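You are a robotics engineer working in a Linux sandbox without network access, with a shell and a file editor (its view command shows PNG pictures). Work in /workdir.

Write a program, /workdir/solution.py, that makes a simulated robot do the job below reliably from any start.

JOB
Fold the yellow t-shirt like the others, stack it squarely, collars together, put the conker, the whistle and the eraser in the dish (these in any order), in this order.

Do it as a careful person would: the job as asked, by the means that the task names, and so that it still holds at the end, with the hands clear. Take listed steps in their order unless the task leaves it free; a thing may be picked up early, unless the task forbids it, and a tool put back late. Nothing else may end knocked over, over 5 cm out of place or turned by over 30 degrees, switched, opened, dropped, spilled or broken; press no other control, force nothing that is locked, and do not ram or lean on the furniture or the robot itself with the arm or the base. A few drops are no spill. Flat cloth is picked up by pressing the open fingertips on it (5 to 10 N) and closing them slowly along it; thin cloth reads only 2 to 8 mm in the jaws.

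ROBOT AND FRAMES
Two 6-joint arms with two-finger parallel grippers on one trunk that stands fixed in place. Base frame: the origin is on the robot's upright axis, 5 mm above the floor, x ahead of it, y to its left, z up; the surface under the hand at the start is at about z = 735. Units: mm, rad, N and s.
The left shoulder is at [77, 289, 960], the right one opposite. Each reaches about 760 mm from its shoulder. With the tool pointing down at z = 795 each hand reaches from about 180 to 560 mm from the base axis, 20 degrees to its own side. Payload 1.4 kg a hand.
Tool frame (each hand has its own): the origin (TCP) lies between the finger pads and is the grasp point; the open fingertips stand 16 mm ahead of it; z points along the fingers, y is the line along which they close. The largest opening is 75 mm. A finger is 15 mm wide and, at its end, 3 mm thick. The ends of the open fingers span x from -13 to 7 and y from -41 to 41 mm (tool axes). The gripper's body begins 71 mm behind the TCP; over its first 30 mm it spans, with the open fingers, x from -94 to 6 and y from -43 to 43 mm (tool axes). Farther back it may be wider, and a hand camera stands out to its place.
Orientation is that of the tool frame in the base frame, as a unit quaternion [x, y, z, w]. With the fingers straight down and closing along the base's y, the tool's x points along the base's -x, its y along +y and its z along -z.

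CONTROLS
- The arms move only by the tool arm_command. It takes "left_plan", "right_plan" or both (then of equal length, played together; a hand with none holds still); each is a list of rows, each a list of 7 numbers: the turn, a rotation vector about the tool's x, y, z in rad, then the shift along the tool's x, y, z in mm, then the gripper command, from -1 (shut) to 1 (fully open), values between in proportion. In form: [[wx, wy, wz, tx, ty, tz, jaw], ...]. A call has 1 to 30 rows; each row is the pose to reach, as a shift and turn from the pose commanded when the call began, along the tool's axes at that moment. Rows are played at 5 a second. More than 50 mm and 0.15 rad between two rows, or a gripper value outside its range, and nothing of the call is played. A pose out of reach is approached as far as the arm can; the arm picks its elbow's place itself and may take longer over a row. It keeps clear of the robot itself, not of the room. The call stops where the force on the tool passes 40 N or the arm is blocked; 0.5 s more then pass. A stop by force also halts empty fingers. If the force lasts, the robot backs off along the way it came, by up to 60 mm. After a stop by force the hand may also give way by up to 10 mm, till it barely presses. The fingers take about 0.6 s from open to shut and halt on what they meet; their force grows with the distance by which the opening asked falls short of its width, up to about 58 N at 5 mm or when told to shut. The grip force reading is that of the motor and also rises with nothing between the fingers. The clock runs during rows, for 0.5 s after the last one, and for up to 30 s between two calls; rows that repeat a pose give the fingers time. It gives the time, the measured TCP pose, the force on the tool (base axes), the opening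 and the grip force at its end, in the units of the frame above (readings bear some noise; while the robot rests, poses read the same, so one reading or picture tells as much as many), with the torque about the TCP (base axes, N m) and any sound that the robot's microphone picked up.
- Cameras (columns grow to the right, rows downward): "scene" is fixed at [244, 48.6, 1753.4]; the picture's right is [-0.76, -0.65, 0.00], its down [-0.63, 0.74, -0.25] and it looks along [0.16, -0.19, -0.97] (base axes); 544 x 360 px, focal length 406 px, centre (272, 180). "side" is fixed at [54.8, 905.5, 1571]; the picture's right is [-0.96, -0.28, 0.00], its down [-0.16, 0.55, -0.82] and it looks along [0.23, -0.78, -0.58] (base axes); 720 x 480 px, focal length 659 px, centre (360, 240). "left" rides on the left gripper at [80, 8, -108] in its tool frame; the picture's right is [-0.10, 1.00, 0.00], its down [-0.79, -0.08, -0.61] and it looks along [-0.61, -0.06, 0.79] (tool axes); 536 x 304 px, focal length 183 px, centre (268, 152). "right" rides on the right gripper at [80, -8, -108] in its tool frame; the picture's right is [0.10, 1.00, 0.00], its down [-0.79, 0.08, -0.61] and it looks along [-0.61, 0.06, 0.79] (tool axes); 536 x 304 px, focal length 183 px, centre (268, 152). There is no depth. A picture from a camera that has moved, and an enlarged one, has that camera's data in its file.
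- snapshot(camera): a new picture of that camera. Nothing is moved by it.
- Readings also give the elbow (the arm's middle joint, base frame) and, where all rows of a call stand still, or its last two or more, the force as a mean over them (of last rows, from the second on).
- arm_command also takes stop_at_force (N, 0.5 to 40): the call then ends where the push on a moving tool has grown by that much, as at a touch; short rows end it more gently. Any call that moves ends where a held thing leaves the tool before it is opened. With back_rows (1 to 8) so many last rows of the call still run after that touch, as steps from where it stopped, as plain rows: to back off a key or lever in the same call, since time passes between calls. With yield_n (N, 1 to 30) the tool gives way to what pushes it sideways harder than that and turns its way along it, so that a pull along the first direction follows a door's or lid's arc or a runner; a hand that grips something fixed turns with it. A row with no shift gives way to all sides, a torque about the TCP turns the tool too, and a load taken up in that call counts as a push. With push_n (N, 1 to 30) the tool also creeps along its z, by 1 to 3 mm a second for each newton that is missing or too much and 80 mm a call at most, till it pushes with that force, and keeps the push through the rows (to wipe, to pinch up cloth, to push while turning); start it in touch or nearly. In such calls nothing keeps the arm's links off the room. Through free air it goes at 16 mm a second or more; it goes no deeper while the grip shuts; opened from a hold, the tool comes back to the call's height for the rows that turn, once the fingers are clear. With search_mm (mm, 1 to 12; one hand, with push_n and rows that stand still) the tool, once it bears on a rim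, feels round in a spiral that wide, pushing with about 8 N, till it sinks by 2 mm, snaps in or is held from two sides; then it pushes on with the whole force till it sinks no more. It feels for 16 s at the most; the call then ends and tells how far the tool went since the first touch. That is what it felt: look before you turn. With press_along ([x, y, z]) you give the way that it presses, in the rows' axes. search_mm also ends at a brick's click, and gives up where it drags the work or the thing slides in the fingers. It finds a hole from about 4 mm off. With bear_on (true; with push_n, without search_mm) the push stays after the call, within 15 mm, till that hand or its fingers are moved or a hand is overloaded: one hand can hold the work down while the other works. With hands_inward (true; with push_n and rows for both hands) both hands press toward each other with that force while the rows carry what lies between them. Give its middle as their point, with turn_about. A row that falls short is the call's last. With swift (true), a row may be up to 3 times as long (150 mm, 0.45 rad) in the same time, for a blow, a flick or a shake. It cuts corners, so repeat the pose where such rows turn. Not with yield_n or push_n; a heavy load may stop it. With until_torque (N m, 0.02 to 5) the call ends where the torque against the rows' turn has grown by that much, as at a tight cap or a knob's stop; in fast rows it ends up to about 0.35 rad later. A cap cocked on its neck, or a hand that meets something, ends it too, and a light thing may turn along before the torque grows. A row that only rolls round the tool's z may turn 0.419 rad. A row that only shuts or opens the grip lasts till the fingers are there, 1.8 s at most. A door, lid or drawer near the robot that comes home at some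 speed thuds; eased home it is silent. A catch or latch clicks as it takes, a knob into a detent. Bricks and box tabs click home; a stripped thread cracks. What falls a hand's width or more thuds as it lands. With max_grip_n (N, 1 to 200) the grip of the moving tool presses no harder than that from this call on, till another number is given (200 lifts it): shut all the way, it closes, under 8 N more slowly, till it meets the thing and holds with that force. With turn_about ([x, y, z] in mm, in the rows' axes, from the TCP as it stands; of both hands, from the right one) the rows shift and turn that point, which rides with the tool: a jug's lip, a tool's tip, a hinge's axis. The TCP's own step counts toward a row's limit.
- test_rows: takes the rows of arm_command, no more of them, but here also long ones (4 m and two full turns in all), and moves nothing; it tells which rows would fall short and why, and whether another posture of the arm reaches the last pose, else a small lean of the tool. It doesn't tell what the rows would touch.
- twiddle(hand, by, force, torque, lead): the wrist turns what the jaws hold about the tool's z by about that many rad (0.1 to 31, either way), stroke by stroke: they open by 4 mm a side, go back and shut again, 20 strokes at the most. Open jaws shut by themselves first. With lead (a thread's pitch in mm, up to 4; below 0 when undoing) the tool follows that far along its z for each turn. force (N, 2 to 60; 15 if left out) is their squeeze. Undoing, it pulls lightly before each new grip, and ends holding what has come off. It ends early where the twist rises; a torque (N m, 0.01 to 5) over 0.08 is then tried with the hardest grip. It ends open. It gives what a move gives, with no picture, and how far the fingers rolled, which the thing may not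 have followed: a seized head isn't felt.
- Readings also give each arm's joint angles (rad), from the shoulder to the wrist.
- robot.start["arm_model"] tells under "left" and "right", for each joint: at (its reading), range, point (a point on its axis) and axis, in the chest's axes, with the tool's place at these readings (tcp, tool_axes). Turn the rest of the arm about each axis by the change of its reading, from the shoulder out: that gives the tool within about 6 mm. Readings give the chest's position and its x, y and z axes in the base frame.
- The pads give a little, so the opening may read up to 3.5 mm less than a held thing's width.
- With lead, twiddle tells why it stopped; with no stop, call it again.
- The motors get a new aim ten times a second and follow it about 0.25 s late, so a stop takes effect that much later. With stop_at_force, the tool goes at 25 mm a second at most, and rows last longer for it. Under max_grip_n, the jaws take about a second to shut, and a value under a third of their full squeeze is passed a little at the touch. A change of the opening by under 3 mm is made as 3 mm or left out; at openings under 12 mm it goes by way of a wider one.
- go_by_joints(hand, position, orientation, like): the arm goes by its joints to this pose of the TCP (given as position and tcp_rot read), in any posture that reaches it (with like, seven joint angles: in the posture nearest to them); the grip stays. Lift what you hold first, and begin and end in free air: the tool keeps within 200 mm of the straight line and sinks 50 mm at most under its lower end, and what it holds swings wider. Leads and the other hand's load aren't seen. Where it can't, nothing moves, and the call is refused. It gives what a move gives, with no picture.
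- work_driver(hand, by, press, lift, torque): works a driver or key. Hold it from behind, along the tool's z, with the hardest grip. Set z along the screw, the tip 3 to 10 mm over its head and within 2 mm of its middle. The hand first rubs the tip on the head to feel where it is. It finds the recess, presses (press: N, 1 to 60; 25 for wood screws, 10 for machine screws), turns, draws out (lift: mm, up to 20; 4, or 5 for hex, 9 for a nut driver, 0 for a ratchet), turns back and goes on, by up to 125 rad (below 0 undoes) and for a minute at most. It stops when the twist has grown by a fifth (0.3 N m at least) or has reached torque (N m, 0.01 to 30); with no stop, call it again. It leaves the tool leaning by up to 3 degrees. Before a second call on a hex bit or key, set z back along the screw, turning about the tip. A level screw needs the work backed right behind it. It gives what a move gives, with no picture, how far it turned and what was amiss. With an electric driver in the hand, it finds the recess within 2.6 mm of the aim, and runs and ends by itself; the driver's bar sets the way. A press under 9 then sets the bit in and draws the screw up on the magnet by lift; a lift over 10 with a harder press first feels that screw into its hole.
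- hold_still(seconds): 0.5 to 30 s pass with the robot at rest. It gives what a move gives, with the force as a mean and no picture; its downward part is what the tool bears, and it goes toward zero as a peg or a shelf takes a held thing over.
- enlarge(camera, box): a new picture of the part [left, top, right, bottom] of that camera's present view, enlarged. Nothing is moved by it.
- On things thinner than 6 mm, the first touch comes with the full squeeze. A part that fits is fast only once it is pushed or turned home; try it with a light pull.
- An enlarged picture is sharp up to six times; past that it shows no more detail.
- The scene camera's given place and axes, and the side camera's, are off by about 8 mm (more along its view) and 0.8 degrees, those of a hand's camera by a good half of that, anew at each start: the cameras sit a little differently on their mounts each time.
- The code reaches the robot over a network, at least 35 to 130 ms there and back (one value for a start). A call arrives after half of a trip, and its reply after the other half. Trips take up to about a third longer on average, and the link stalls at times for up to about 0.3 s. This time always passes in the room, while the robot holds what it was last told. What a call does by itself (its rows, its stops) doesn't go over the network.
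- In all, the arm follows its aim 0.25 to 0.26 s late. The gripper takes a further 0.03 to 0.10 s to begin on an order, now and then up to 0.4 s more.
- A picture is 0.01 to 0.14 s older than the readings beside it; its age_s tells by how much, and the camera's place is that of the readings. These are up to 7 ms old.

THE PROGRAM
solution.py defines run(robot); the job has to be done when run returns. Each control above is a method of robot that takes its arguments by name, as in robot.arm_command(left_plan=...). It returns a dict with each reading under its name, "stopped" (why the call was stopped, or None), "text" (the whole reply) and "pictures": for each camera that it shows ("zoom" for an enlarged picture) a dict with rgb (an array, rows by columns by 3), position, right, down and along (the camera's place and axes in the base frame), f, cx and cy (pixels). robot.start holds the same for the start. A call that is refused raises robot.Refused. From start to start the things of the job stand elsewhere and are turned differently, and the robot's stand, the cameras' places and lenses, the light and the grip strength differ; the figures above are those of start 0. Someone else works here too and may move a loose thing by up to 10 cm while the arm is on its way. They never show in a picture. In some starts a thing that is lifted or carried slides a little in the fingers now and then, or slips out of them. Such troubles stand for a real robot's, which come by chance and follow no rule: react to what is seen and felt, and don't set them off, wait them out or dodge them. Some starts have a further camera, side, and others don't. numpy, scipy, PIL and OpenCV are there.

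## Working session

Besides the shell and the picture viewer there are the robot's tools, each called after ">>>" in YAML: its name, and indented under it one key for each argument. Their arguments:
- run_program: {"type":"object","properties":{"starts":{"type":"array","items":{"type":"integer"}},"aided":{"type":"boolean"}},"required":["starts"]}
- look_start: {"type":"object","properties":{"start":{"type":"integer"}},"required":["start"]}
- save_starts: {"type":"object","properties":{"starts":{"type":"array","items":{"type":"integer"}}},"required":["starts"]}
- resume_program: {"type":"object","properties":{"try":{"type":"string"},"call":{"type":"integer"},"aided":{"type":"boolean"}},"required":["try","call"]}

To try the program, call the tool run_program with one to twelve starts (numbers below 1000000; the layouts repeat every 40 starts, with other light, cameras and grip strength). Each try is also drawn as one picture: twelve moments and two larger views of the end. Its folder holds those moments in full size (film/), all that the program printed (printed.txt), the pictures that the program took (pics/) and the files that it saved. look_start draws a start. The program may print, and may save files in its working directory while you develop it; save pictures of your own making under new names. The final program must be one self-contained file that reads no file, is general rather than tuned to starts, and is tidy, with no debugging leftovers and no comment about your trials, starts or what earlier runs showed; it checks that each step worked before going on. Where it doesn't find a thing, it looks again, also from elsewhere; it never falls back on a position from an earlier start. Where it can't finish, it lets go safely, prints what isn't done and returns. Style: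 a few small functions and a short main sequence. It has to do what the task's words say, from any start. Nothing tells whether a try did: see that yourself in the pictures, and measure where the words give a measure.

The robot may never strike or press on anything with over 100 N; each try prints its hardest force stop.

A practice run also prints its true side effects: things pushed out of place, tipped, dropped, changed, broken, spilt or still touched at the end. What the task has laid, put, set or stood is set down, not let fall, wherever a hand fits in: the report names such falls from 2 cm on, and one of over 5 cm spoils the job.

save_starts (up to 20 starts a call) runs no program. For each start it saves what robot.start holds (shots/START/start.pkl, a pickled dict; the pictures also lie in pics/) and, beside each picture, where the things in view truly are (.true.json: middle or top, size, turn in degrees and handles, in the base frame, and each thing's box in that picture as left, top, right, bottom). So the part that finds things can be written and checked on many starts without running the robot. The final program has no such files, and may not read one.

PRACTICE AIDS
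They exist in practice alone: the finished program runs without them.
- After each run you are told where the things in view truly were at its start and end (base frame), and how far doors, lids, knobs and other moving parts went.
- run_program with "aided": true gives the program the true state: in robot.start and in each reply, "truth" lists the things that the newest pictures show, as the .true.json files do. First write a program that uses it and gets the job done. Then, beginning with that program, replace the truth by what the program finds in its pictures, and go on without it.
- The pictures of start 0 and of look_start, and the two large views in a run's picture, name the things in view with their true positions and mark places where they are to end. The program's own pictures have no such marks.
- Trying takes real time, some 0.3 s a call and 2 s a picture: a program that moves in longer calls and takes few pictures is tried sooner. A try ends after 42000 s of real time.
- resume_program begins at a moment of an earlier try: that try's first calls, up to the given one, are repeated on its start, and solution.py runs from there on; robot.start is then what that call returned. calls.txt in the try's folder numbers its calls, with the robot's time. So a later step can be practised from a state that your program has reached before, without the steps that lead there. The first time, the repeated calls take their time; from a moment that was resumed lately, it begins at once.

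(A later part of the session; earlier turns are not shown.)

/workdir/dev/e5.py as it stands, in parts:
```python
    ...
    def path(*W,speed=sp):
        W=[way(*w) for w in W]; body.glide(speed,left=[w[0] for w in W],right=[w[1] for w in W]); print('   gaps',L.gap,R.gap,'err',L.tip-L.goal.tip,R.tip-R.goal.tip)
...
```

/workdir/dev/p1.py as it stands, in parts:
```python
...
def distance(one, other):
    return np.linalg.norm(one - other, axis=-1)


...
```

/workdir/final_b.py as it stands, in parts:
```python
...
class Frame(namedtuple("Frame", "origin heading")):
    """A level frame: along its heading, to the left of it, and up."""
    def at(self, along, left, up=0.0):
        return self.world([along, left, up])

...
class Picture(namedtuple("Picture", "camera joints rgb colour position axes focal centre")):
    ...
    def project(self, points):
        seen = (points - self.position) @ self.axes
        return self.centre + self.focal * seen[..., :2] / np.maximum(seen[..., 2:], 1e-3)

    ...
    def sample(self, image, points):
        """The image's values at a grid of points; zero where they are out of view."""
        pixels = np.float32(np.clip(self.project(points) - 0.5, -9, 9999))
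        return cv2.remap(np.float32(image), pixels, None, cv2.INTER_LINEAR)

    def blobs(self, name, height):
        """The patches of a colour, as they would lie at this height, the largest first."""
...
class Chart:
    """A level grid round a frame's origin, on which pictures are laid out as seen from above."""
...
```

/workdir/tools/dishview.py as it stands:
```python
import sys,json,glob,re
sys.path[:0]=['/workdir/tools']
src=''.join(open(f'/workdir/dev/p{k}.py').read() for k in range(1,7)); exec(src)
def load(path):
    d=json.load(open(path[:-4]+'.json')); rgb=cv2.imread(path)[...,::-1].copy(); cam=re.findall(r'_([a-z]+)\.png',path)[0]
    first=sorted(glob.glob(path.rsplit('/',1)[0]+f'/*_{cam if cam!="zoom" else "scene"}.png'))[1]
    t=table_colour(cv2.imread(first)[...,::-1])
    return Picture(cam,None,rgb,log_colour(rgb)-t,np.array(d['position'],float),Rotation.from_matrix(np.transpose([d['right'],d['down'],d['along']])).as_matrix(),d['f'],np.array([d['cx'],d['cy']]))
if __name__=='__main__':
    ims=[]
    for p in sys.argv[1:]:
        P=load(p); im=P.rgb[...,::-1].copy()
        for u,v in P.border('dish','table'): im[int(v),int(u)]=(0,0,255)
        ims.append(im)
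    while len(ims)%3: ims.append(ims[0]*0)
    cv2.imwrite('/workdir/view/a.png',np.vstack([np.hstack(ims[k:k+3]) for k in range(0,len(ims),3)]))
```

View /workdir/view/a.png

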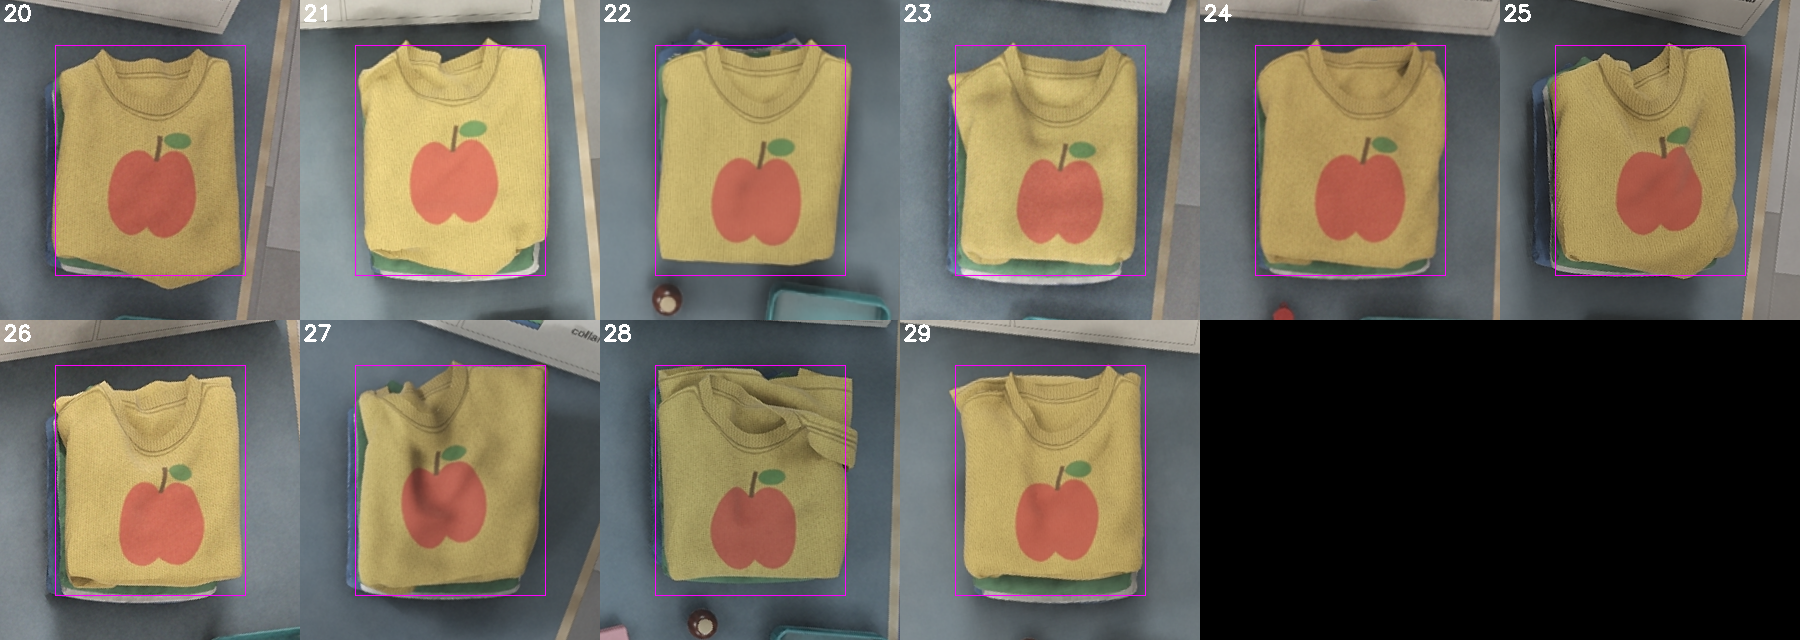

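View /workdir/start0/pics/000_scene.png

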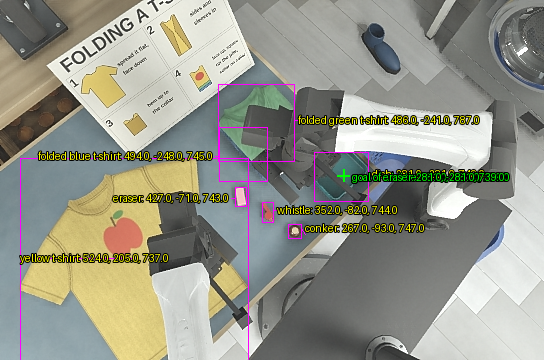

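```bash
cd /workdir && cat dev/p2.py dev/p3.py
```

```text
# ---------------------------------------------------------------- pictures

class Frame(namedtuple("Frame", "origin heading")):
    """A level frame: along its heading, to the left of it, and up."""

    def at(self, along, left, up=0.0):
        return self.world([along, left, up])

    def world(self, points):
        return self.origin + points @ turn(UP * np.radians(self.heading)).T

    def local(self, points):
        return (points - self.origin) @ turn(UP * np.radians(self.heading))

    def toward(self, other, count):
        """Evenly spaced frames from this one to the other."""
        return list(map(Frame, *(np.linspace(first, last, count) for first, last in zip(self, other))))


Blob = namedtuple("Blob", "frame length width points core")
RING = np.array([level(heading) for heading in range(0, 360, 10)])

# Tests on log(red / green), log(blue / green) and log(green), each taken against the table top's.
COLOURS = {
    "table": lambda r, b, v: (abs(r) < 0.055) & (abs(b) < 0.06),
    "ground": lambda r, b, v: COLOURS["table"](r, b, v) | (abs(r - 0.1) < 0.1) & (v > -0.1),
    "yellow": lambda r, b, v: (abs(r - 0.21) < 0.13) & (b < -0.33),
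    "print": lambda r, b, v: (r > 0.5) & (b < -0.12),
    "green": lambda r, b, v: (r < -0.03) & (r > -0.3) & (b < -0.15),
    "dish": lambda r, b, v: (r < -0.13) & (abs(b + 0.03) < 0.09),
    "warm": lambda r, b, v: (r > 0.24 + np.clip(v, -0.8, 0) / 20) & (b > -0.3),
}


def grown(mask, by):
    return cv2.dilate(mask.astype(np.uint8), np.ones((2 * by + 1, 2 * by + 1), np.uint8)) > 0


def shrunk(mask, by):
    return ~grown(~mask, by)


def thinned(points, step):
    cell = [step, step, 0.5]
    return np.unique(np.round(points / cell), axis=0) * cell


def log_colour(rgb):
    red, green, blue = np.log(cv2.GaussianBlur(np.float32(rgb), (0, 0), 0.8) + 2).transpose(2, 0, 1)
    return np.dstack([red - green, blue - green, green])


def table_colour(rgb):
    """The table top's colour in this camera, told from the greys by its distance to the shirt's yellow."""
    colour = log_colour(rgb).reshape(-1, 3)
    r, b, _ = colour.T
    yellow = (b < -0.29) & (abs(r - 0.1) < 0.12)
    expected = np.median(r[yellow]) - 0.2 if yellow.sum() > 300 else -0.1
    table = (abs(r - expected) < 0.06) & (abs(b - 0.05) < 0.1)
    return np.median(colour[table], axis=0) if table.sum() > 300 else np.array([-0.1, 0.05, 4.9])


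class Picture(namedtuple("Picture", "camera joints rgb colour position axes focal centre")):
    """A picture and its camera; the columns of axes are the picture's right, down and depth."""

    def mask(self, name):
        return COLOURS[name](*self.colour.transpose(2, 0, 1))

    def moved(self, error):
        return self._replace(position=self.position + self.axes @ error[:3], axes=self.axes @ turn(error[3:]))

    def project(self, points):
        seen = (points - self.position) @ self.axes
        return self.centre + self.focal * seen[..., :2] / np.maximum(seen[..., 2:], 1e-3)

    def cast(self, pixels, height):
        """The points at this height that show at the pixels."""
        rays = np.c_[(pixels - self.centre) / self.focal, np.ones(len(pixels))] @ self.axes.T
        return self.position + rays * (height - self.position[2]) / np.minimum(rays[:, 2:], -1e-3)

    def sample(self, image, points):
        """The image's values at a grid of points; zero where they are out of view."""
        pixels = np.float32(np.clip(self.project(points) - 0.5, -9, 9999))
        return cv2.remap(np.float32(image), pixels, None, cv2.INTER_LINEAR)

    def blobs(self, name, height):
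        """The patches of a colour, as they would lie at this height, the largest first."""
        mask, table = np.uint8(shrunk(grown(self.mask(name), 1), 1)), self.mask("table")
        patches, _ = cv2.findContours(mask, cv2.RETR_EXTERNAL, cv2.CHAIN_APPROX_NONE)
        for patch in sorted(patches, key=cv2.contourArea, reverse=True)[:40]:
            hull = cv2.fillConvexPoly(np.zeros_like(mask), cv2.convexHull(patch), 1)
            inside = cv2.drawContours(hull & ~table, [patch], 0, 1, -1)
            points = self.cast(np.argwhere(inside)[:, ::-1] + 0.5, height)
            depth = cv2.distanceTransform(inside, cv2.DIST_L2, 5)[inside > 0]
            middle, (length, width), angle = cv2.minAreaRect(np.float32(points[:, :2]))
            heading = (angle + 90 * (length < width) + 90) % 180 - 90
            yield Blob(Frame(np.r_[middle, height], heading), max(length, width), min(length, width),
                       points, np.average(points, axis=0, weights=depth**4))

    def border(self, inner, outer):
        """Pixels, to a fraction, where the colour is halfway between two neighbouring regions."""
        image = cv2.GaussianBlur(np.float32(self.rgb), (0, 0), 0.7)
        masks = [shrunk(self.mask(name), 1) for name in (inner, outer)]
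        one, other = (cv2.GaussianBlur(image * mask[..., None], (0, 0), 2)
                      / (cv2.GaussianBlur(np.float32(mask), (0, 0), 2)[..., None] + 1e-9) for mask in masks)
        side = ((image - (one + other) / 2) * (one - other)).sum(-1)
        near = (grown(masks[0], 5) & grown(masks[1], 5))[:-1, :-1]
        here, found = side[:-1, :-1], []
        for beside, step in ((side[:-1, 1:], (1, 0)), (side[1:, :-1], (0, 1))):
            crossing = near & (here * beside < 0)
            part = here[crossing] / (here - beside)[crossing]
            found.append(np.argwhere(crossing)[:, ::-1] + 0.5 + np.outer(part, step))
        return np.vstack(found)


class Eyes:
    """Takes pictures, and corrects their cameras' places by what has been learnt of their errors."""

    def __init__(self, body):
        self.body = body
        self.errors = {camera: np.zeros(6) for camera in ("scene", *HANDS)}
        self.table = {}

    def take(self, camera, box=None):
        robot, arm = self.body.robot, self.body.arms.get(camera)
        data = (robot.enlarge(camera=camera, box=box)["pictures"]["zoom"] if box
                else robot.snapshot(camera=camera)["pictures"][camera])
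        if camera not in self.table:
            self.table[camera] = table_colour(data["rgb"])
        axes = Rotation.from_matrix(np.transpose([data["right"], data["down"], data["along"]])).as_matrix()
        return Picture(camera, arm and arm.measured, data["rgb"], log_colour(data["rgb"]) - self.table[camera],
                       np.array(data["position"], float), axes, data["f"], np.array([data["cx"], data["cy"]]))

    def corrected(self, picture):
        if picture.camera in HANDS:
            read_tip, read_axes, _ = forward(picture.camera, picture.joints)
            tip, axes, _ = forward(picture.camera, picture.joints + self.body.arms[picture.camera].offsets)
            twist = axes @ read_axes.T
            picture = picture._replace(position=tip + twist @ (picture.position - read_tip), axes=twist @ picture.axes)
        return picture.moved(self.errors[picture.camera])

    def look(self, camera, box=None):
        return self.corrected(self.take(camera, box))

    def close_up(self, point, reach):
        """An enlarged picture from the scene camera of what lies within reach of a point."""
        wide = self.look("scene")
        pixels = np.clip(wide.project(point + reach * RING), 0, wide.rgb.shape[1::-1])
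        return self.look("scene", np.int32([*pixels.min(axis=0), *pixels.max(axis=0)]).tolist())


class Chart:
    """A level grid round a frame's origin, on which pictures are laid out as seen from above."""

    def __init__(self, frame, reach_along, reach_left, step):
        self.frame, self.step, self.corner = frame, step, -np.array([reach_along, reach_left])
        along, left = np.meshgrid(np.arange(-reach_along, reach_along, step), np.arange(-reach_left, reach_left, step))
        self.points = frame.world(np.dstack([along, left, np.zeros_like(along)]))

    def share(self, picture, name):
        return picture.sample(picture.mask(name), self.points)

    def cells(self, points):
        cells = (self.frame.local(points)[..., :2] - self.corner) / self.step
        return np.int32(np.clip(cells, 0, np.array(self.points.shape[1::-1]) - 1))

    def places(self, cells):
        """The base-frame points of cells given as (column, row)."""
        flat = self.corner + np.reshape(cells, (-1, 2)) * self.step
        return self.frame.world(np.c_[flat, np.zeros(len(flat))])


# ---------------------------------------------------------------- the spread shirt as a gauge

def mirrored(half):
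    return np.vstack([half, np.array(half)[::-1] * [1, -1]])


def dotted(outline, height):
    corners = np.c_[outline, np.full(len(outline), height)]
    return np.vstack([np.linspace(a, b, int(np.linalg.norm(b - a)) + 1, endpoint=False)
                      for a, b in zip(corners, np.roll(corners, -1, axis=0))])


# The shirt's pattern from the middle of its hem: toward the collar, and to the left.
SHIRT = mirrored([(0, 166.5), (264, 167), (247.5, 204), (337, 260), (347, 254), (400, 163), (409, 143),
                  (440, 65), (453, 54), (443, 45), (438, 30), (436, 10)])
APPLE = mirrored([(289 + 44.7 * np.sin(a), 18 + 27 * np.cos(a)) for a in np.radians(range(-130, 131, 10))])
SHIRT_LINES = {("yellow", "table"): dotted(SHIRT, 2.5), ("print", "yellow"): dotted(APPLE, 3.5)}
FINGER_ENDS = np.array([[1.5, -38.8, 0], [1.5, 38.8, 0]])  # of the open hand, from the fingertips' middle
TABLE_HEIGHT = 740.0  # roughly


def spot_shirt(pictures):
    """Roughly where the spread shirt lies, or None."""
    chart = Chart(Frame(np.array([550.0, 200.0, TABLE_HEIGHT]), 0.0), 600, 750, 5.0)
    evidence = np.clip(sum(chart.share(p, "yellow") - chart.share(p, "table") for p in pictures), -1, 1)
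    matches = []
    for heading in range(-40, 41, 2):
        hem = Frame(-225 * level(heading), heading)
        outline = np.int32(hem.world(dotted(SHIRT, 0))[:, :2] / chart.step + 70.5)
        inside = cv2.fillPoly(np.zeros((140, 140), np.float32), [outline], 1)
        _, score, _, cell = cv2.minMaxLoc(cv2.matchTemplate(evidence, 2 * inside - grown(inside, 6), cv2.TM_CCORR))
        matches.append((score / inside.sum(), heading, chart.places(np.add(cell, 70))[0] + hem.origin))
    score, heading, origin = max(matches, key=lambda match: match[0])
    return Frame(origin, heading) if score > 0.35 else None


def linearised(function, values):
    result = function(values)
    return result, np.array([function(values + nudge) - result for nudge in 1e-4 * np.eye(len(values))]) / 1e-4


def register(picture, shirt):
    """Where the camera must be for the shirt's lines to fall on those seen: (position, axes, covariance)."""
    lines = [(picture.border(*colours), shirt.world(dots)) for colours, dots in SHIRT_LINES.items()]
    error, prior = np.zeros(6), np.diag(np.repeat([30.0, 0.1], 3) ** -2)
    for scale in (20, 20, 12, 8, 5, 3, 2, 1, 1, 1):
        camera, normal, gradient = picture.moved(error), prior.copy(), prior @ error
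        for seen, dots in lines:
            pixels = camera.project(dots)
            apart, nearest = cKDTree(pixels).query(seen)
            seen, nearest = seen[apart < 4 * scale + 4], nearest[apart < 4 * scale + 4]
            across = (pixels[nearest] - pixels[nearest - 1])[:, ::-1] * [1, -1]
            across /= np.linalg.norm(across, axis=1, keepdims=True) + 1e-9
            matched = dots[nearest]
            miss, slopes = linearised(lambda e: ((picture.moved(e).project(matched) - seen) * across).sum(1), error)
            weighted = slopes * 0.1 / (scale**2 + miss**2)
            normal += weighted @ slopes.T
            gradient += weighted @ miss
        error -= np.linalg.solve(normal, gradient)
    camera = picture.moved(error)
    return shirt.local(camera.position), turn(-UP * np.radians(shirt.heading)) @ camera.axes, np.linalg.inv(normal)


def finger_ends(picture):
    tip, axes, _ = forward(picture.camera, picture.joints)
    return tip + FINGER_ENDS @ axes.T


def see_finger_ends(pictures):
    """The pixels of the open fingers' ends: the tops of what is dark in all of one hand's pictures."""
    light, found = np.max([picture.rgb[..., 1] for picture in pictures], axis=0), []
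    for column, row in np.int32(pictures[0].project(finger_ends(pictures[0]))):
        patch = cv2.resize(light[row - 22:row + 28, column - 22:column + 22], None, fx=4, fy=4)
        dark = np.uint8(patch < 0.6 * np.percentile(patch, 3) + 0.4 * np.median(patch))
        _, labels, sizes, _ = cv2.connectedComponentsWithStats(dark)
        rows, columns = np.nonzero(labels == 1 + np.argmax(sizes[1:, 4]))
        found.append([column - 22 + (columns[rows < rows.min() + 6].mean() + 0.5) / 4, row - 22 + rows.min() / 4])
    return np.array(found)


def adjust(eyes, shirt, views):
    """Fit the shirt's place, the joints' offsets and the cameras' errors to the registered views."""
    arms = eyes.body.arms
    play = np.diag(np.repeat([1.5, 0.004], 3) ** 2)
    whiteners = [np.linalg.inv(np.linalg.cholesky(spread + play * (p.camera in HANDS))) for p, _, _, spread in views]
    own = [[view[0] for view in views if view[0].camera == hand] for hand in HANDS]
    fingers = [(pictures[-1], see_finger_ends(pictures)) for pictures in own if len(pictures) > 3]
    usual = {hand: forward(hand, inverse(hand, MOUNT[hand] + [320, 0, -100], tool_axes(0)))[2] for hand in HANDS}

    def adopt(values):
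        eyes.errors = dict(zip(("scene", *HANDS), values[4:22].reshape(3, 6)))
        arms["left"].offsets, arms["right"].offsets = values[22:].reshape(2, 6)
        return Frame(values[:3], np.degrees(values[3]))

    def misfit(values):
        place = adopt(values)
        parts = [[(place.origin[2] - TABLE_HEIGHT) / 12]]
        parts += [error / np.repeat([8, 0.014], 3) * (1 + (camera in HANDS)) for camera, error in eyes.errors.items()]
        parts += [usual[hand] @ arm.offsets / np.repeat([5, 0.05], 3) for hand, arm in arms.items()]
        parts += [(p.moved(eyes.errors[p.camera]).project(finger_ends(p)) - seen).ravel() for p, seen in fingers]
        for (picture, position, axes, _), whitener in zip(views, whiteners):
            camera = eyes.corrected(picture)
            parts.append(whitener @ np.r_[(place.world(position) - camera.position) @ camera.axes,
                                          turn_of(camera.axes.T @ turn(UP * values[3]) @ axes)])
        return np.concatenate(parts)

    guess = np.concatenate([shirt.origin, [np.radians(shirt.heading)], *eyes.errors.values(),
                            *(arm.offsets for arm in arms.values())])
    for tolerance in (30, 5, 3, 3):
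        miss, slopes = linearised(misfit, guess)
        weighted = slopes / (1 + (miss / tolerance) ** 2)
        guess = guess - np.linalg.solve(weighted @ slopes.T, weighted @ miss)
    return adopt(guess)


def fit_outline(points, outlines, frame):
    """Shift and turn the frame till its dotted outlines lie on the points: (how many agree, frame)."""
    dots, along = np.vstack(outlines), np.vstack([line - np.roll(line, 1, axis=0) for line in outlines])
    tree, normals = cKDTree(dots[:, :2]), np.cross(along, UP) / np.linalg.norm(along, axis=1, keepdims=True)
    for scale in (30, 30, 20, 12, 8, 5, 3, 3):
        local = frame.local(points)
        apart, nearest = tree.query(local[:, :2])
        miss = ((local - dots[nearest]) * normals[nearest]).sum(1)
        slopes = np.c_[normals[nearest, :2], np.cross(local, normals[nearest])[:, 2]].T
        weighted = slopes / (1 + (apart / scale) ** 2) ** 2
        ahead, left, angle = np.linalg.solve(weighted @ slopes.T + np.diag([1, 1, 1e4]), weighted @ miss)
        frame = Frame(frame.at(ahead, left), frame.heading + np.degrees(angle))
    return np.sum(apart < 6), frame


def relocate(pictures, lines, frame):
    """Where a pattern lies that is expected near this frame; None if too little of it is seen."""
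    points = np.vstack([picture.cast(picture.border(*colours), frame.origin[2] + dots[0, 2])
                        for picture in pictures for colours, dots in lines.items()])
    dots = frame.world(np.vstack(list(lines.values())))
    points = thinned(points[cKDTree(dots).query(points)[0] < 110], 3)
    agreeing, frame = max((fit_outline(points, list(lines.values()), Frame(frame.at(*shift), frame.heading))
                           for shift in product((0, -60, 60), repeat=2)), key=lambda fit: fit[0])
    return frame if agreeing > len(dots) / 12 else None


# ---------------------------------------------------------------- getting ready

def ready_pose(hand):
    return Pose(np.array([370.0, 330.0 * SIDE[hand], 995.0]), tool_axes(5 * SIDE[hand], 20))


def parked_pose(hand):
    return Pose(np.array([130.0, 620.0 * SIDE[hand], 995.0]), tool_axes(78 * SIDE[hand], 20))


def get_ready(body, hands=HANDS):
    body.swing(**{hand: ready_pose(hand) for hand in hands})


def park(body, hands=HANDS):
    """Take the hands out of the scene camera's view of the work."""
    hands = [hand for hand in hands if distance(body.arms[hand].tip, parked_pose(hand).tip) > 40]
    if hands:
        get_ready(body, hands)
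        body.swing(**{hand: parked_pose(hand) for hand in hands})


def look_round(eyes, hands):
    """Pictures of the table from the hands, each held high at three places."""
    body = eyes.body
    for hand in hands:
        get_ready(body, [hand])
        for bearing in np.array([0, -25, -50]) * SIDE[hand]:
            tip = MOUNT[hand] + 380 * level(bearing) - 20 * UP
            body.swing(**{hand: body.arms[hand].leaned(tip, tool_axes(bearing, -15), OPEN)})
            yield eyes.look(hand)
        park(body, [hand])


# Views of the spread shirt: the fingertips in its frame, then the tool's heading and tilt.
GAUGE_VIEWS = {
    "left": [(250, 0, 200, 0, 0), (120, 0, 150, 0, -15), (250, -100, 150, -30, 20),
             (330, -94, 60, 0, 40), (215, 0, 60, -60, 20), (215, 0, 60, 60, 0)],
    "right": [(100, -250, 200, 45, 20), (150, -330, 120, 0, 0), (150, -330, 120, 120, 0),
              (100, -250, 120, 70, 10), (215, -190, 90, 45, 40), (60, -110, 90, 75, 40)],
}


def calibrate(body, eyes):
    """Find the shirt, and learn from it how the arms and the cameras are off."""
    park(body)
    picture = eyes.take("scene")
    shirt = spot_shirt([picture]) or spot_shirt([picture, *look_round(eyes, HANDS)])
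    if not shirt:
        raise Trouble("no spread yellow t-shirt is to be seen")
    views = [(picture, *register(picture, shirt))]
    for hand, arm in body.arms.items():
        get_ready(body, [hand])
        for count, (*place, heading, tilt) in enumerate(GAUGE_VIEWS[hand]):
            body.glide(240, **{hand: arm.leaned(shirt.at(*place), tool_axes(heading, tilt), OPEN)})
            picture = eyes.take(hand)
            views.append((picture, *register(picture, shirt)))
            if count % 3 == 2:
                shirt = adjust(eyes, shirt, views)
        park(body, [hand])
    return shirt
```

```bash
cd /workdir && cat dev/p4.py dev/p5.py
```

```text
# ---------------------------------------------------------------- what else is on the table

def rectangle(length, width):
    return mirrored([(-length / 2, width / 2), (length / 2, width / 2)])


Kind = namedtuple("Kind", "length width height colour")
PILE = Kind(222, 180, 62, "green")
DISH = Kind(125, 105, 28, "dish")
DISH_LINES = {("dish", "ground"): dotted(rectangle(DISH.length, DISH.width), DISH.height - 2)}
DISH_FLOOR = 4.0
THING_COUNT = 3
THING_HEIGHT = 22.0
GRASP_HEIGHT = 4.0
TRUNK_FRONT = 172.0


class Scene:
    """What has been seen on the table: the pile, the dish and the small things."""

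    def __init__(self, robot):
        self.body = Body(robot)
        self.eyes = Eyes(self.body)
        self.height, self.pile_height = TABLE_HEIGHT, PILE.height
        self.pile = self.dish = None
        self.things, self.grasps_tried = [], []

    def find(self, picture, kind):
        """The frame, on the table, of the pile or the dish; None if the picture doesn't show it whole."""
        for blob in picture.blobs(kind.colour, self.height + 0.85 * kind.height):
            if abs(blob.length - kind.length) < 22 and abs(blob.width - kind.width) < 22:
                return Frame(blob.frame.at(0, 0, -0.85 * kind.height), blob.frame.heading)
        return None

    def find_things(self, picture):
        """The brown, red and pink patches that lie in the dish, or near it with table all round them."""
        bare, ring = picture.mask("table") | picture.mask("dish"), 38 * RING[None]
        near = [blob for blob in picture.blobs("warm", self.height + THING_HEIGHT / 2)
                if blob.width > 12 and 20 < blob.length < 150 and distance(blob.core, self.dish.origin) < 480]
        return [blob._replace(points=thinned(blob.points, 4)) for blob in near
                if self.in_dish(blob) or blob.length < 105 and picture.sample(bare, blob.core + ring).mean() > 0.25]

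    def in_dish(self, thing):
        return np.all(np.abs(self.dish.local(thing.core)[:2]) < [DISH.length / 2, DISH.width / 2])

    def loose(self):
        return [thing for thing in self.things if not self.in_dish(thing)]

    def room_round(self, point):
        return min((distance(point, thing.core) for thing in self.things), default=np.inf)

    def note(self, picture):
        self.pile = self.find(picture, PILE) or self.pile
        self.dish = self.find(picture, DISH) or self.dish
        return self.pile and self.dish

    def survey(self, expected=0):
        """Look over the table; from the hands too if the pile, the dish or so many loose things aren't seen."""
        park(self.body)
        if not any(map(self.note, chain([self.eyes.look("scene")], look_round(self.eyes, HANDS[::-1])))):
            raise Trouble("the pile or the dish is not to be seen")
        park(self.body)
        close = self.eyes.close_up(self.dish.origin + [60, 130, 0], 330)
        self.note(close)
        self.things = []
        for picture in chain([close], look_round(self.eyes, HANDS[::-1])):
            self.things += [thing for thing in self.find_things(picture) if self.room_round(thing.core) > 25]
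            if len(self.loose()) >= expected or len(self.things) >= THING_COUNT:
                break
        park(self.body)

    def obstacles(self):
        """Points on top of what a hand must not touch."""
        top = np.array(list(product(np.linspace(-0.5, 0.5, 13), np.linspace(-0.5, 0.5, 11), [1])))
        pile = self.pile.world(top * [PILE.length + 20, PILE.width + 30, self.pile_height])
        dish = self.dish.world(dotted(rectangle(DISH.length - 6, DISH.width - 6), DISH.height)[::5])
        return np.vstack([pile, dish, *(thing.points + THING_HEIGHT / 2 * UP for thing in self.things)])


class Floor(Chart):
    """How far each place on the table is from its edge, and from all on it but the small things and the shirt."""

    def __init__(self, scene, shirt):
        super().__init__(Frame(np.array([500.0, 50.0, scene.height]), 0.0), 400, 550, 2.0)
        free = np.uint8(self.share(scene.eyes.look("scene"), "table") > 0.5)
        cv2.fillPoly(free, [self.cells(shirt.world(dotted(SHIRT, 0)))], 1)
        for thing in scene.things:
            cv2.circle(free, self.cells(thing.frame.origin).tolist(), 15, 1, -1)
        self.room = self.step * cv2.distanceTransform(np.uint8(shrunk(grown(free, 4), 4)), cv2.DIST_L2, 5)

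    def room_at(self, points):
        column, row = self.cells(points).T
        return self.room[row, column]


def clearance(pose, obstacles, held=()):
    """How far the hand, and the points it holds, keep from the trunk, the obstacles and all under them."""
    half = pose.jaw / 2
    one_side = [(-2, half, -4, 6), (-8, half + 4, -25, 10), (-22, half + 12, -55, 20),
                (-84, 15, -102, 18), (-84, 45, -102, 18), (-48, 45, -102, 18), (-12, 45, -102, 18)]
    balls = np.array([*one_side, *np.multiply(one_side, [1, -1, 1, 1]), (*BOOM, 30), *((*point, 1) for point in held)])
    centres = pose.tip + balls[:, :3] @ pose.axes.T
    apart = centres[:, None] - obstacles
    apart[..., 2] = np.maximum(apart[..., 2], 0)
    return (np.minimum(np.sqrt((apart**2).sum(axis=2).min(axis=1)), centres[:, 0] - TRUNK_FRONT) - balls[:, 3]).min()


def best(options, otherwise):
    """The choice with the highest merit, of (merit, choice) pairs."""
    if not options:
        raise Trouble(otherwise)
    return max(options, key=lambda option: option[0])[1]


def lowest(axes):
    """How far over a surface the fingertips must stay for the hand's camera to clear it."""
    return max(46 - (axes @ BOOM)[2], 0)


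def let_go(scene):
    """Lower what the hands hold, open them and lift them clear."""
    body = scene.body
    holding = [arm for arm in body.arms.values() if arm.jaw == 0 and arm.gap > EMPTY]
    if holding:
        with_cloth = body.left.jaw == body.right.jaw == 0
        near_pile = with_cloth and any(distance(arm.tip[:2], scene.pile.origin[:2]) < 280 for arm in holding)
        height = scene.height + 10 + near_pile * scene.pile_height
        with suppress(Trouble):
            body.glide(80, **{arm.hand: arm.above(arm.goal, min(height + lowest(arm.goal.axes) - arm.tip[2], 0))
                              for arm in holding})
    for hand, arm in body.arms.items():
        with suppress(Trouble):
            body.glide(**{hand: [arm.goal._replace(jaw=min(arm.gap + 15, OPEN), press=0.0)] * 2})
    with suppress(Trouble):
        body.glide(**{hand: arm.above(arm.goal, np.clip(950 - arm.tip[2], 0, 130)) for hand, arm in body.arms.items()})


# ---------------------------------------------------------------- moving the small things

def plan_grasp(scene, thing, handicaps):
    """The arm, pose and tilt for taking a thing at its thickest place; a grasp that has failed is avoided."""
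    obstacles, options = scene.obstacles(), []
    tried = [pose.axes for pose in scene.grasps_tried if distance(pose.tip, thing.core) < 25]
    for hand, heading in product(handicaps, thing.frame.heading + np.arange(0, 360, 15)):
        arm, frame = scene.body.arms[hand], Frame(thing.core, heading)
        along, across, _ = frame.local(thing.points).T
        band = across[abs(along) < abs(along).min() + 9]
        tip = frame.at(-2, (band.max() + band.min()) / 2, GRASP_HEIGHT - THING_HEIGHT / 2)
        unfit = handicaps[hand] + np.ptp(band) / 3 + np.ptp(across) / 6
        unfit += 5 * sum(axes[:, 1] @ level(heading + 90) > 0.8 for axes in tried)
        for tilt, off_trunk, spare in product((0, 10, -10, 20, -20, 30, 37), (0, 12, 24), (36, 20)):
            axes = turn([0, np.radians(off_trunk), 0]) @ tool_axes(heading, tilt)
            if arm.reaches(tip, axes, 0.12) and lowest(axes) < GRASP_HEIGHT:
                pose = Pose(tip, axes, min(np.ptp(band) + spare, OPEN))
                room = min(clearance(pose._replace(jaw=jaw), obstacles) for jaw in (pose.jaw, np.ptp(band)))
                awkward = abs(tilt) / 10 + off_trunk / 2 + abs(arm.solve(tip, axes)[5] - arm.joints[5])
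                options.append((min(room, 2 * room, 10) + spare / 5 - unfit - awkward, (arm, pose, tilt)))
    return best(options, "a small thing is out of reach")


def see_again(scene, thing, hand):
    """The thing as a hand sees it; as it was known, if from there it runs together with another."""
    apart = [(distance(other.points, thing.core).min(), other) for other in scene.find_things(scene.eyes.look(hand))]
    seen = best([(-gap, other) for gap, other in apart if gap < 15], "a small thing is no longer where it was")
    return thing if seen.length + seen.width > thing.length + thing.width + 35 else seen


def approach(scene, thing, handicaps):
    """Bring a hand over a thing and look at it from there: (the thing as now seen, arm, grasp, tilt)."""
    body = scene.body
    arm, pose, tilt = plan_grasp(scene, thing, handicaps)
    scene.grasps_tried.append(pose)
    get_ready(body, [arm.hand])
    for _ in range(3):
        body.swing(**{arm.hand: arm.above(pose, 140)})
        body.glide(**{arm.hand: arm.above(pose, 55)})
        thing = see_again(scene, thing, arm.hand)
        hovering, (_, pose, tilt) = pose, plan_grasp(scene, thing, {arm.hand: 0})
        if np.linalg.norm(turn_of(pose.axes @ hovering.axes.T)) < 0.8:
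            break
        body.glide(**{arm.hand: arm.above(hovering, 140)})
    else:
        body.swing(**{arm.hand: arm.above(pose, 140)})
    return thing, arm, pose, tilt


def take(scene, thing, handicaps):
    """Grasp a thing with the hand that suits best after its handicap: (arm, tilt, the thing in the tool's axes)."""
    scene.things = [other for other in scene.things if other is not thing]
    thing, arm, pose, tilt = approach(scene, thing, handicaps)
    shut = pose._replace(jaw=0)
    scene.body.glide(80, **{arm.hand: [arm.above(pose, 40), *arm.landing(pose), pose, pose, shut, shut]})
    if arm.gap < THIN:
        raise Trouble("the fingers missed a small thing")
    reached = arm.tip if distance(arm.tip, pose.tip) > 7 else pose.tip
    return arm, tilt, (thinned(thing.points, 6) - reached) @ pose.axes


def plan_setting(scene, arm, tilt, held, spots):
    """The pose that sets what is held on one of the spots, given as (point, merit), where there is room."""
    middle = (held.min(axis=0) + held.max(axis=0)) / 2
    obstacles, options = scene.obstacles(), []
    spots = sorted(((point, merit + np.interp(scene.room_round(point), (0, 25, 65), (-70, 0, 20)))
                    for point, merit in spots), key=lambda spot: spot[1])
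    for (point, merit), angle, more in product(spots[-20:], range(0, 360, 15), (0, 12, -12, 24)):
        axes = tool_axes(scene.dish.heading + angle, tilt + more)
        pose = Pose(point + THING_HEIGHT / 2 * UP - axes @ middle, axes, arm.gap + 10)
        if tilt + more < 38 and arm.reaches(pose.tip, axes, 0.12):
            awkward = abs(more) / 6 + np.ptp(held @ axes.T @ level(scene.dish.heading + 90)) / 3
            options.append((min(clearance(pose, obstacles, held), 8) + merit - awkward, pose))
    return best(options, "no place for a small thing is in reach")


def carry_over(scene, arm, end, held):
    """Carry what is held to above a pose, no higher than needed to clear all that is on the way."""
    obstacles = scene.obstacles()
    tips = np.linspace(np.r_[arm.goal.tip[:2], end.tip[2]], end.tip, 16)
    joints = np.linspace(arm.joints, arm.solve(end.tip, end.axes), 16) + arm.offsets
    way = [Pose(tip, forward(arm.hand, own)[1], 0) for tip, own in zip(tips, joints)]
    for height in (40, 60, 85, 110, 135):
        raised = [arm.above(pose, height) for pose in way]
        if min(clearance(pose._replace(jaw=arm.gap), obstacles, held) for pose in raised) > 14:
            break
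    scene.body.glide(100, **{arm.hand: [raised[0], *raised]})
    if arm.gap < THIN:
        raise Trouble("a small thing slipped out of the fingers")


def set_down(body, arm, pose):
    shut = pose._replace(jaw=0)
    down = [arm.above(shut, 36), *arm.landing(shut), shut, shut._replace(press=1.5)]
    body.glide(70, **{arm.hand: [*down, pose, pose, pose, arm.above(pose, 50)]})
    body.glide(**{arm.hand: arm.above(pose, 140)})


def dish_spots(dish, thing):
    """Places in the dish with their merits: long things go best side by side at one end, a round one at the other."""
    dish, is_long = Frame(dish.origin, dish.heading % 180), thing.length > 1.4 * thing.width
    slots = [(-21, -19, is_long), (-21, 19, is_long), (31, 0, not is_long)]
    return [(dish.at(along + ahead, left + aside, DISH_FLOOR), 28 * suits - np.hypot(ahead, aside) / 3)
            for (along, left, suits), ahead, aside in product(slots, (-4, 0, 4), (-4, 0, 4))]


def set_in_dish(scene, arm, tilt, held, spots):
    """Carry what is held over the dish, see from there where the dish is, and set it in."""
    pose = plan_setting(scene, arm, tilt, held, spots)
    for _ in range(3):
        carry_over(scene, arm, pose, held)
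        was, scene.dish = scene.dish, relocate([scene.eyes.look(arm.hand)], DISH_LINES, scene.dish) or scene.dish
        shift = scene.dish.world(was.local(pose.tip)) - pose.tip
        moved = np.linalg.norm(shift) > 35  # less is taken for the cameras' error, and split between them
        pose = arm.leaned(pose.tip + (shift if moved else shift / 2), pose.axes, pose.jaw)
        if not moved:
            break
    set_down(scene.body, arm, pose)


def set_on_table(scene, arm, tilt, held, spots):
    pose = plan_setting(scene, arm, tilt, held, [spot for spot in spots if arm.stretch(spot[0]) < 560])
    carry_over(scene, arm, pose, held)
    set_down(scene.body, arm, pose)


@contextmanager
def attempt(scene):
    """A move of a small thing; if it goes wrong, the hands let go, so that it can be tried again."""
    try:
        yield
    except Trouble as trouble:
        print("Trying again, as", trouble)
        let_go(scene)


def fill_dish(scene, free):
    """Put the small things in the dish, looking anew after each; a hand too far from it passes them on."""
    handicaps = {hand: 15 * (arm.stretch(scene.dish.origin) > 520) for hand, arm in scene.body.arms.items()}
    passing_spots = [(free.at(*shift), 0) for shift in product((-40, 0, 40), repeat=2)]
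    placed = 0
    for count in range(12):
        scene.survey(THING_COUNT - placed)
        loose = sorted(scene.loose(), key=lambda thing: distance(thing.core, scene.dish.origin))
        if not loose:
            break
        thing = loose[(count - placed) % len(loose)]
        with attempt(scene):
            arm, tilt, held = take(scene, thing, handicaps)
            if handicaps[arm.hand]:
                set_on_table(scene, arm, tilt, held, passing_spots)
            else:
                set_in_dish(scene, arm, tilt, held, dish_spots(scene.dish, thing))
                placed += 1
    else:
        scene.survey()
    if scene.loose() or max(placed, len(scene.things)) < THING_COUNT:
        raise Trouble("not all of them are seen to lie in it")
```

```bash
cd /workdir && cat tools/half.py && cat mk.sh && cat dev/e11.py && cat tools/st.sh && python3 tools/half.py runs/030_start2*; ls runs/030_start20 runs/030_start20/film
```

```text
"""rectified views of the doubled shirt (collar up), from the program's own close-ups"""
import sys,glob; DIRS=sys.argv[1:]; sys.argv=['x']; sys.path.insert(0,'/workdir/tools')
from dishview import *
tiles=[]
for r in DIRS:
    h=741; fs=sorted(glob.glob(r+'/pics/*_zoom.png')); n=[int(f[-12:-9]) for f in fs]
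    P=load(next(f for f,a,b in zip(fs,n,n[1:]) if b-a<=3))
    X3=cv2.imread(r+'/x_3half_scene.png') if glob.glob(r+'/x_3half*') else None
    if X3 is not None: P=load(next(f for f in fs if np.array_equal(cv2.imread(f),X3)))
    c=next(P.blobs('print',h)).core+45*level(-85)
    F=Frame(Frame(c,-85).at(-335,0),-85); F=relocate([P],DOUBLED_LINES,F) or F; F=relocate([P],DOUBLED_LINES,F) or F
    ch=Chart(Frame(F.at(340,0,6),F.heading),160,290,1.3)
    im=np.uint8(P.sample(P.rgb,ch.points)).astype(float); im=np.uint8(np.clip((im-np.median(im[150:300,80:160],axis=(0,1)).mean())*1.8+140,0,255))[...,::-1].copy()
    for c,rw in ch.cells(F.world(DOUBLED_LINES['yellow','table'][::6])): im[rw,c]=(255,0,255)
    im=im.transpose(1,0,2)[::-1,::-1].copy(); cv2.putText(im,r.split('start')[1],(3,20),0,.7,(255,255,255),2); tiles.append(im)
    print(r[5:],F.at(422,77)[:2].round(),round(F.heading),end='; ')
while len(tiles)%4: tiles.append(tiles[0]*0)
cv2.imwrite('view/a.png',np.vstack([np.hstack(tiles[k:k+4]) for k in range(0,len(tiles),4)]))
#!/bin/bash
cd /workdir; cat dev/p1.py dev/p2.py dev/p[3-9].py dev/keys.py dev/x0.py "$@" > solution.py

def cloth_only(robot):
    scene=Scene(robot); shirt=calibrate(scene.body,scene.eyes); scene.height=shirt.origin[2]; scene.survey(3)
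    def more(r,body,*a):
        tag={3:'a',4:'b',5:'c',6:'d'}.get(X.c)
        if tag and not X.fake:
            report(tag,zoom('scene',scene.pile.at(0,0,150),240,'L'+tag),scene.pile)
            if tag=='d': zoom('side',scene.pile.at(0,0,100),200,'Ld')
    wrap('carry_cloth',None,more)
    place=make_room(scene,shirt); doubled=fold_across(scene,bring_near(scene,shirt),place); scene.survey()
    fold_onto_pile(scene,doubled); X.fake or top_view(scene,'pre'); pat_flat(scene)
def experiment(robot): cloth_only(robot)
#!/bin/bash
cd /workdir; for d in $(ls -d runs/$1_start* | sort -V); do echo -n "== ${d##*start} "; grep -v -E "^CAL|^SHIRT|^PLAN|^SEEN|^THING|^GOT|^FINAL|^None|^PINCH.* (85|5.|6.|7.|80) [0-9]*$" $d/out.txt | sed -E 's/ +/ /g; s/\. / /g; s/\.\]/]/g; s/, /,/g; s/\.0//g; s/PINCH (.)[a-z]*/P\1/; s/ST //; s/\[\[/[/; s/\]\]/]/' | cut -c1-150 | tr '\n' '|'; grep -E "^SHIRT (end|pat)" $d/out.txt | grep -o "top [0-9]*" | tr '\n' ' ';  grep -E "^SHIRT half" $d/out.txt | python3 -c "
import sys,re
for l in sys.stdin: print(str(eval(re.findall(r'corners (\[\[.*\]\])',l)[0])[:3]).replace(' ',''),end='')"; echo; done
030_start20 [484.  95.] -92; 030_start21 [483. 100.] -92; 030_start22 [508.  84.] -90; 030_start23 [502.  84.] -92; 030_start24 [489. 149.] -88; 030_start25 [503.  73.] -88; 030_start26 [500.  69.] -93; 030_start27 [507.  71.] -88; 030_start28 [486.  75.] -90; 030_start29 [565.  23.] -80; runs/030_start20:
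calls.txt
film
film.png
pics
printed.txt
solution.py

runs/030_start20/film:
00_0s.png
01_18s.png
02_48s.png
03_66s.png
04_98s.png
05_110s.png
06_139s.png
07_170s.png
08_194s.png
09_230s.png
10_261s.png
11_294s.png
```

View /workdir/view/a.png

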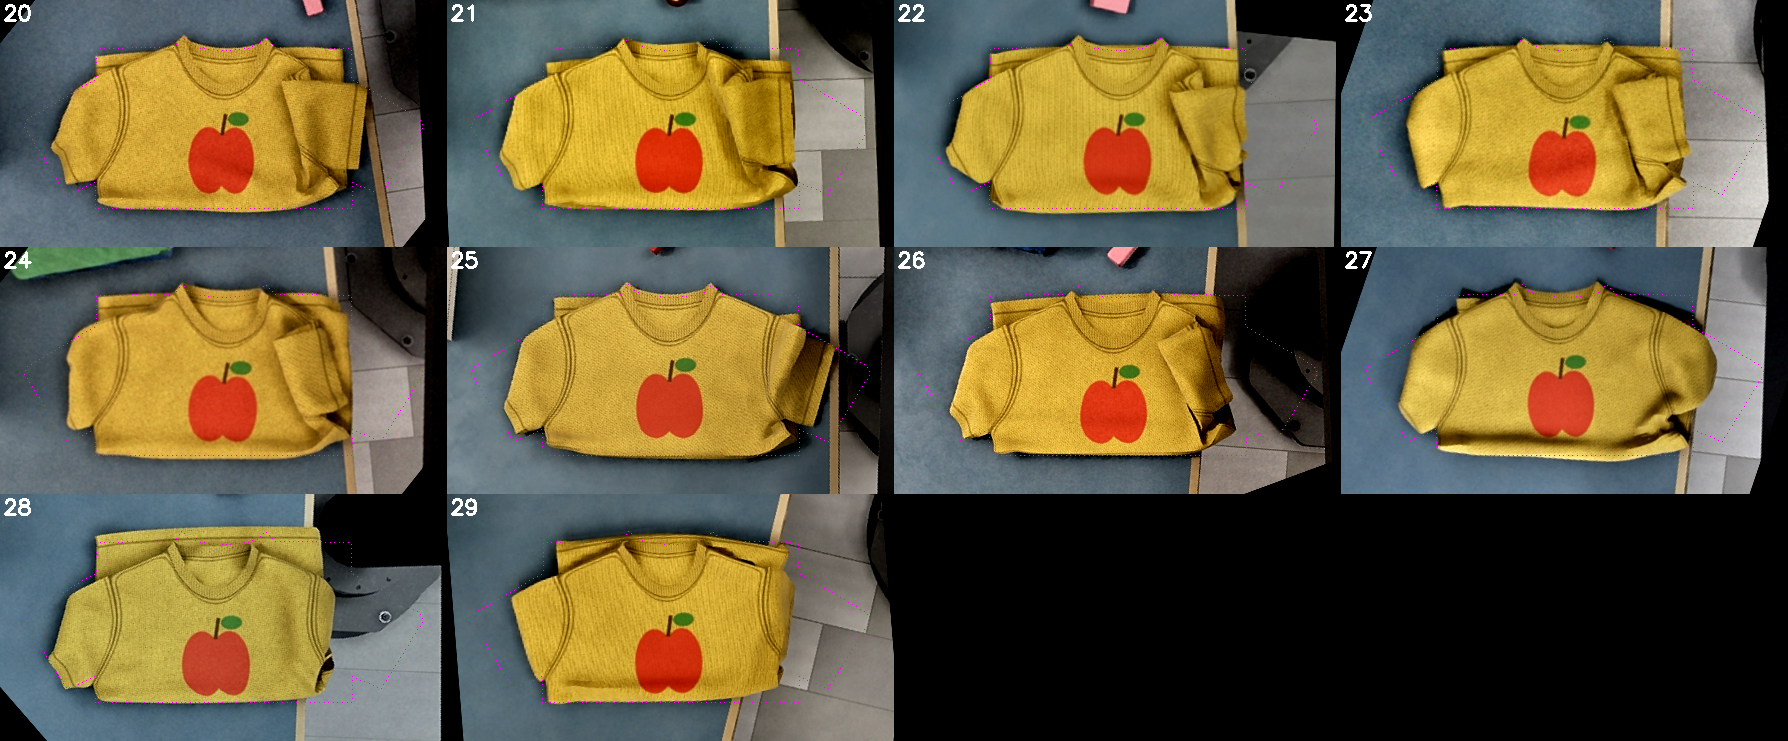

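```bash
cd /workdir && ls runs/030_start20/pics | tr '\n' ' '; echo; cat > tools/fin2.py <<'EOF'
"""larger, contrast-raised top views of unaided runs"""
import sys,glob; DIRS=sys.argv[1:]; sys.argv=['x']; sys.path.insert(0,'/workdir/tools')
from dishview import *
tiles=[]
for r in DIRS:
    Z=[load(f) for f in sorted(glob.glob(r+'/pics/*_zoom.png'))]; h=741
    b=next(Z[0].blobs('green',h+58)); F=Frame(b.frame.at(0,0,-58),b.frame.heading)
    P=min(Z,key=lambda P:distance(P.project(F.at(0,0,100))/P.rgb.shape[1::-1],0.5)-P.focal/1e4)
    im=P.sample(P.rgb,Chart(Frame(F.at(0,0,84),F.heading),150,130,0.5).points).transpose(1,0,2)[::-1,::-1,::-1]
    im=np.uint8(np.clip((im-np.median(im[200:400,120:200],axis=(0,1)).mean())*1.8+140,0,255)).copy()
    cv2.putText(im,r.split('start')[1],(3,20),0,.7,(255,255,255),2); tiles.append(im)
while len(tiles)%3: tiles.append(tiles[0]*0)
cv2.imwrite('view/a.png',np.vstack([np.hstack(tiles[k:k+3]) for k in range(0,len(tiles),3)]))
EOF
python3 tools/fin2.py runs/030_start20 runs/030_start21 runs/030_start25; ls -d runs/031*; ls runs/031_start60
```

```text
000_left.json 000_left.png 000_right.json 000_right.png 000_scene.json 000_scene.png 000_side.json 000_side.png 004_scene.json 004_scene.png 007_left.json 007_left.png 010_left.json 010_left.png 012_left.json 012_left.png 014_left.json 014_left.png 017_left.json 017_left.png 019_left.json 019_left.png 026_right.json 026_right.png 028_right.json 028_right.png 031_right.json 031_right.png 033_right.json 033_right.png 035_right.json 035_right.png 038_right.json 038_right.png 042_scene.json 042_scene.png 043_scene.json 043_scene.png 044_zoom.json 044_zoom.png 045_scene.json 045_scene.png 049_left.json 049_left.png 050_right.json 050_right.png 064_scene.json 064_scene.png 065_zoom.json 065_zoom.png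 066_scene.json 066_scene.png 067_scene.json 067_scene.png 068_zoom.json 068_zoom.png 072_left.json 072_left.png 073_right.json 073_right.png 100_scene.json 100_scene.png 101_zoom.json 101_zoom.png 102_scene.json 102_scene.png 103_scene.json 103_scene.png 104_zoom.json 104_zoom.png 109_right.json 109_right.png 113_right.json 113_right.png 117_right.json 117_right.png 123_scene.json 123_scene.png 124_scene.json 124_scene.png 125_zoom.json 125_zoom.png 129_right.json 129_right.png 134_right.json 134_right.png 139_right.json 139_right.png 145_scene.json 145_scene.png 146_scene.json 146_scene.png 147_zoom.json 147_zoom.png 151_right.json 151_right.png 156_right.json 156_right.png 161_right.json 161_right.png 166_scene.json 166_scene.png 167_scene.json 167_scene.png 168_zoom.json 168_zoom.png 
runs/031_start107
runs/031_start108
runs/031_start20
runs/031_start21
runs/031_start25
runs/031_start27
runs/031_start28
runs/031_start60
runs/031_start61
runs/031_start65
runs/031_start67
runs/031_start68
a.pkl
b.pkl
c.pkl
calls.txt
d.pkl
end.pkl
film
film.png
first.pkl
half.pkl
out.txt
pics
printed.txt
solution.py
x_2hang_side.png
x_3half_scene.png
x_6b_side.png
x_6hang_side.png
x_7over_side.png
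x_9end_scene.png
x_9end_side.png
x_La_scene.png
x_Lb_scene.png
x_Lc_scene.png
x_Ld_scene.png
x_Ld_side.png
x_p1_left.png
x_p2_right.png
x_p3_left.png
x_p4_right.png
x_pre.png
x_top.png
```

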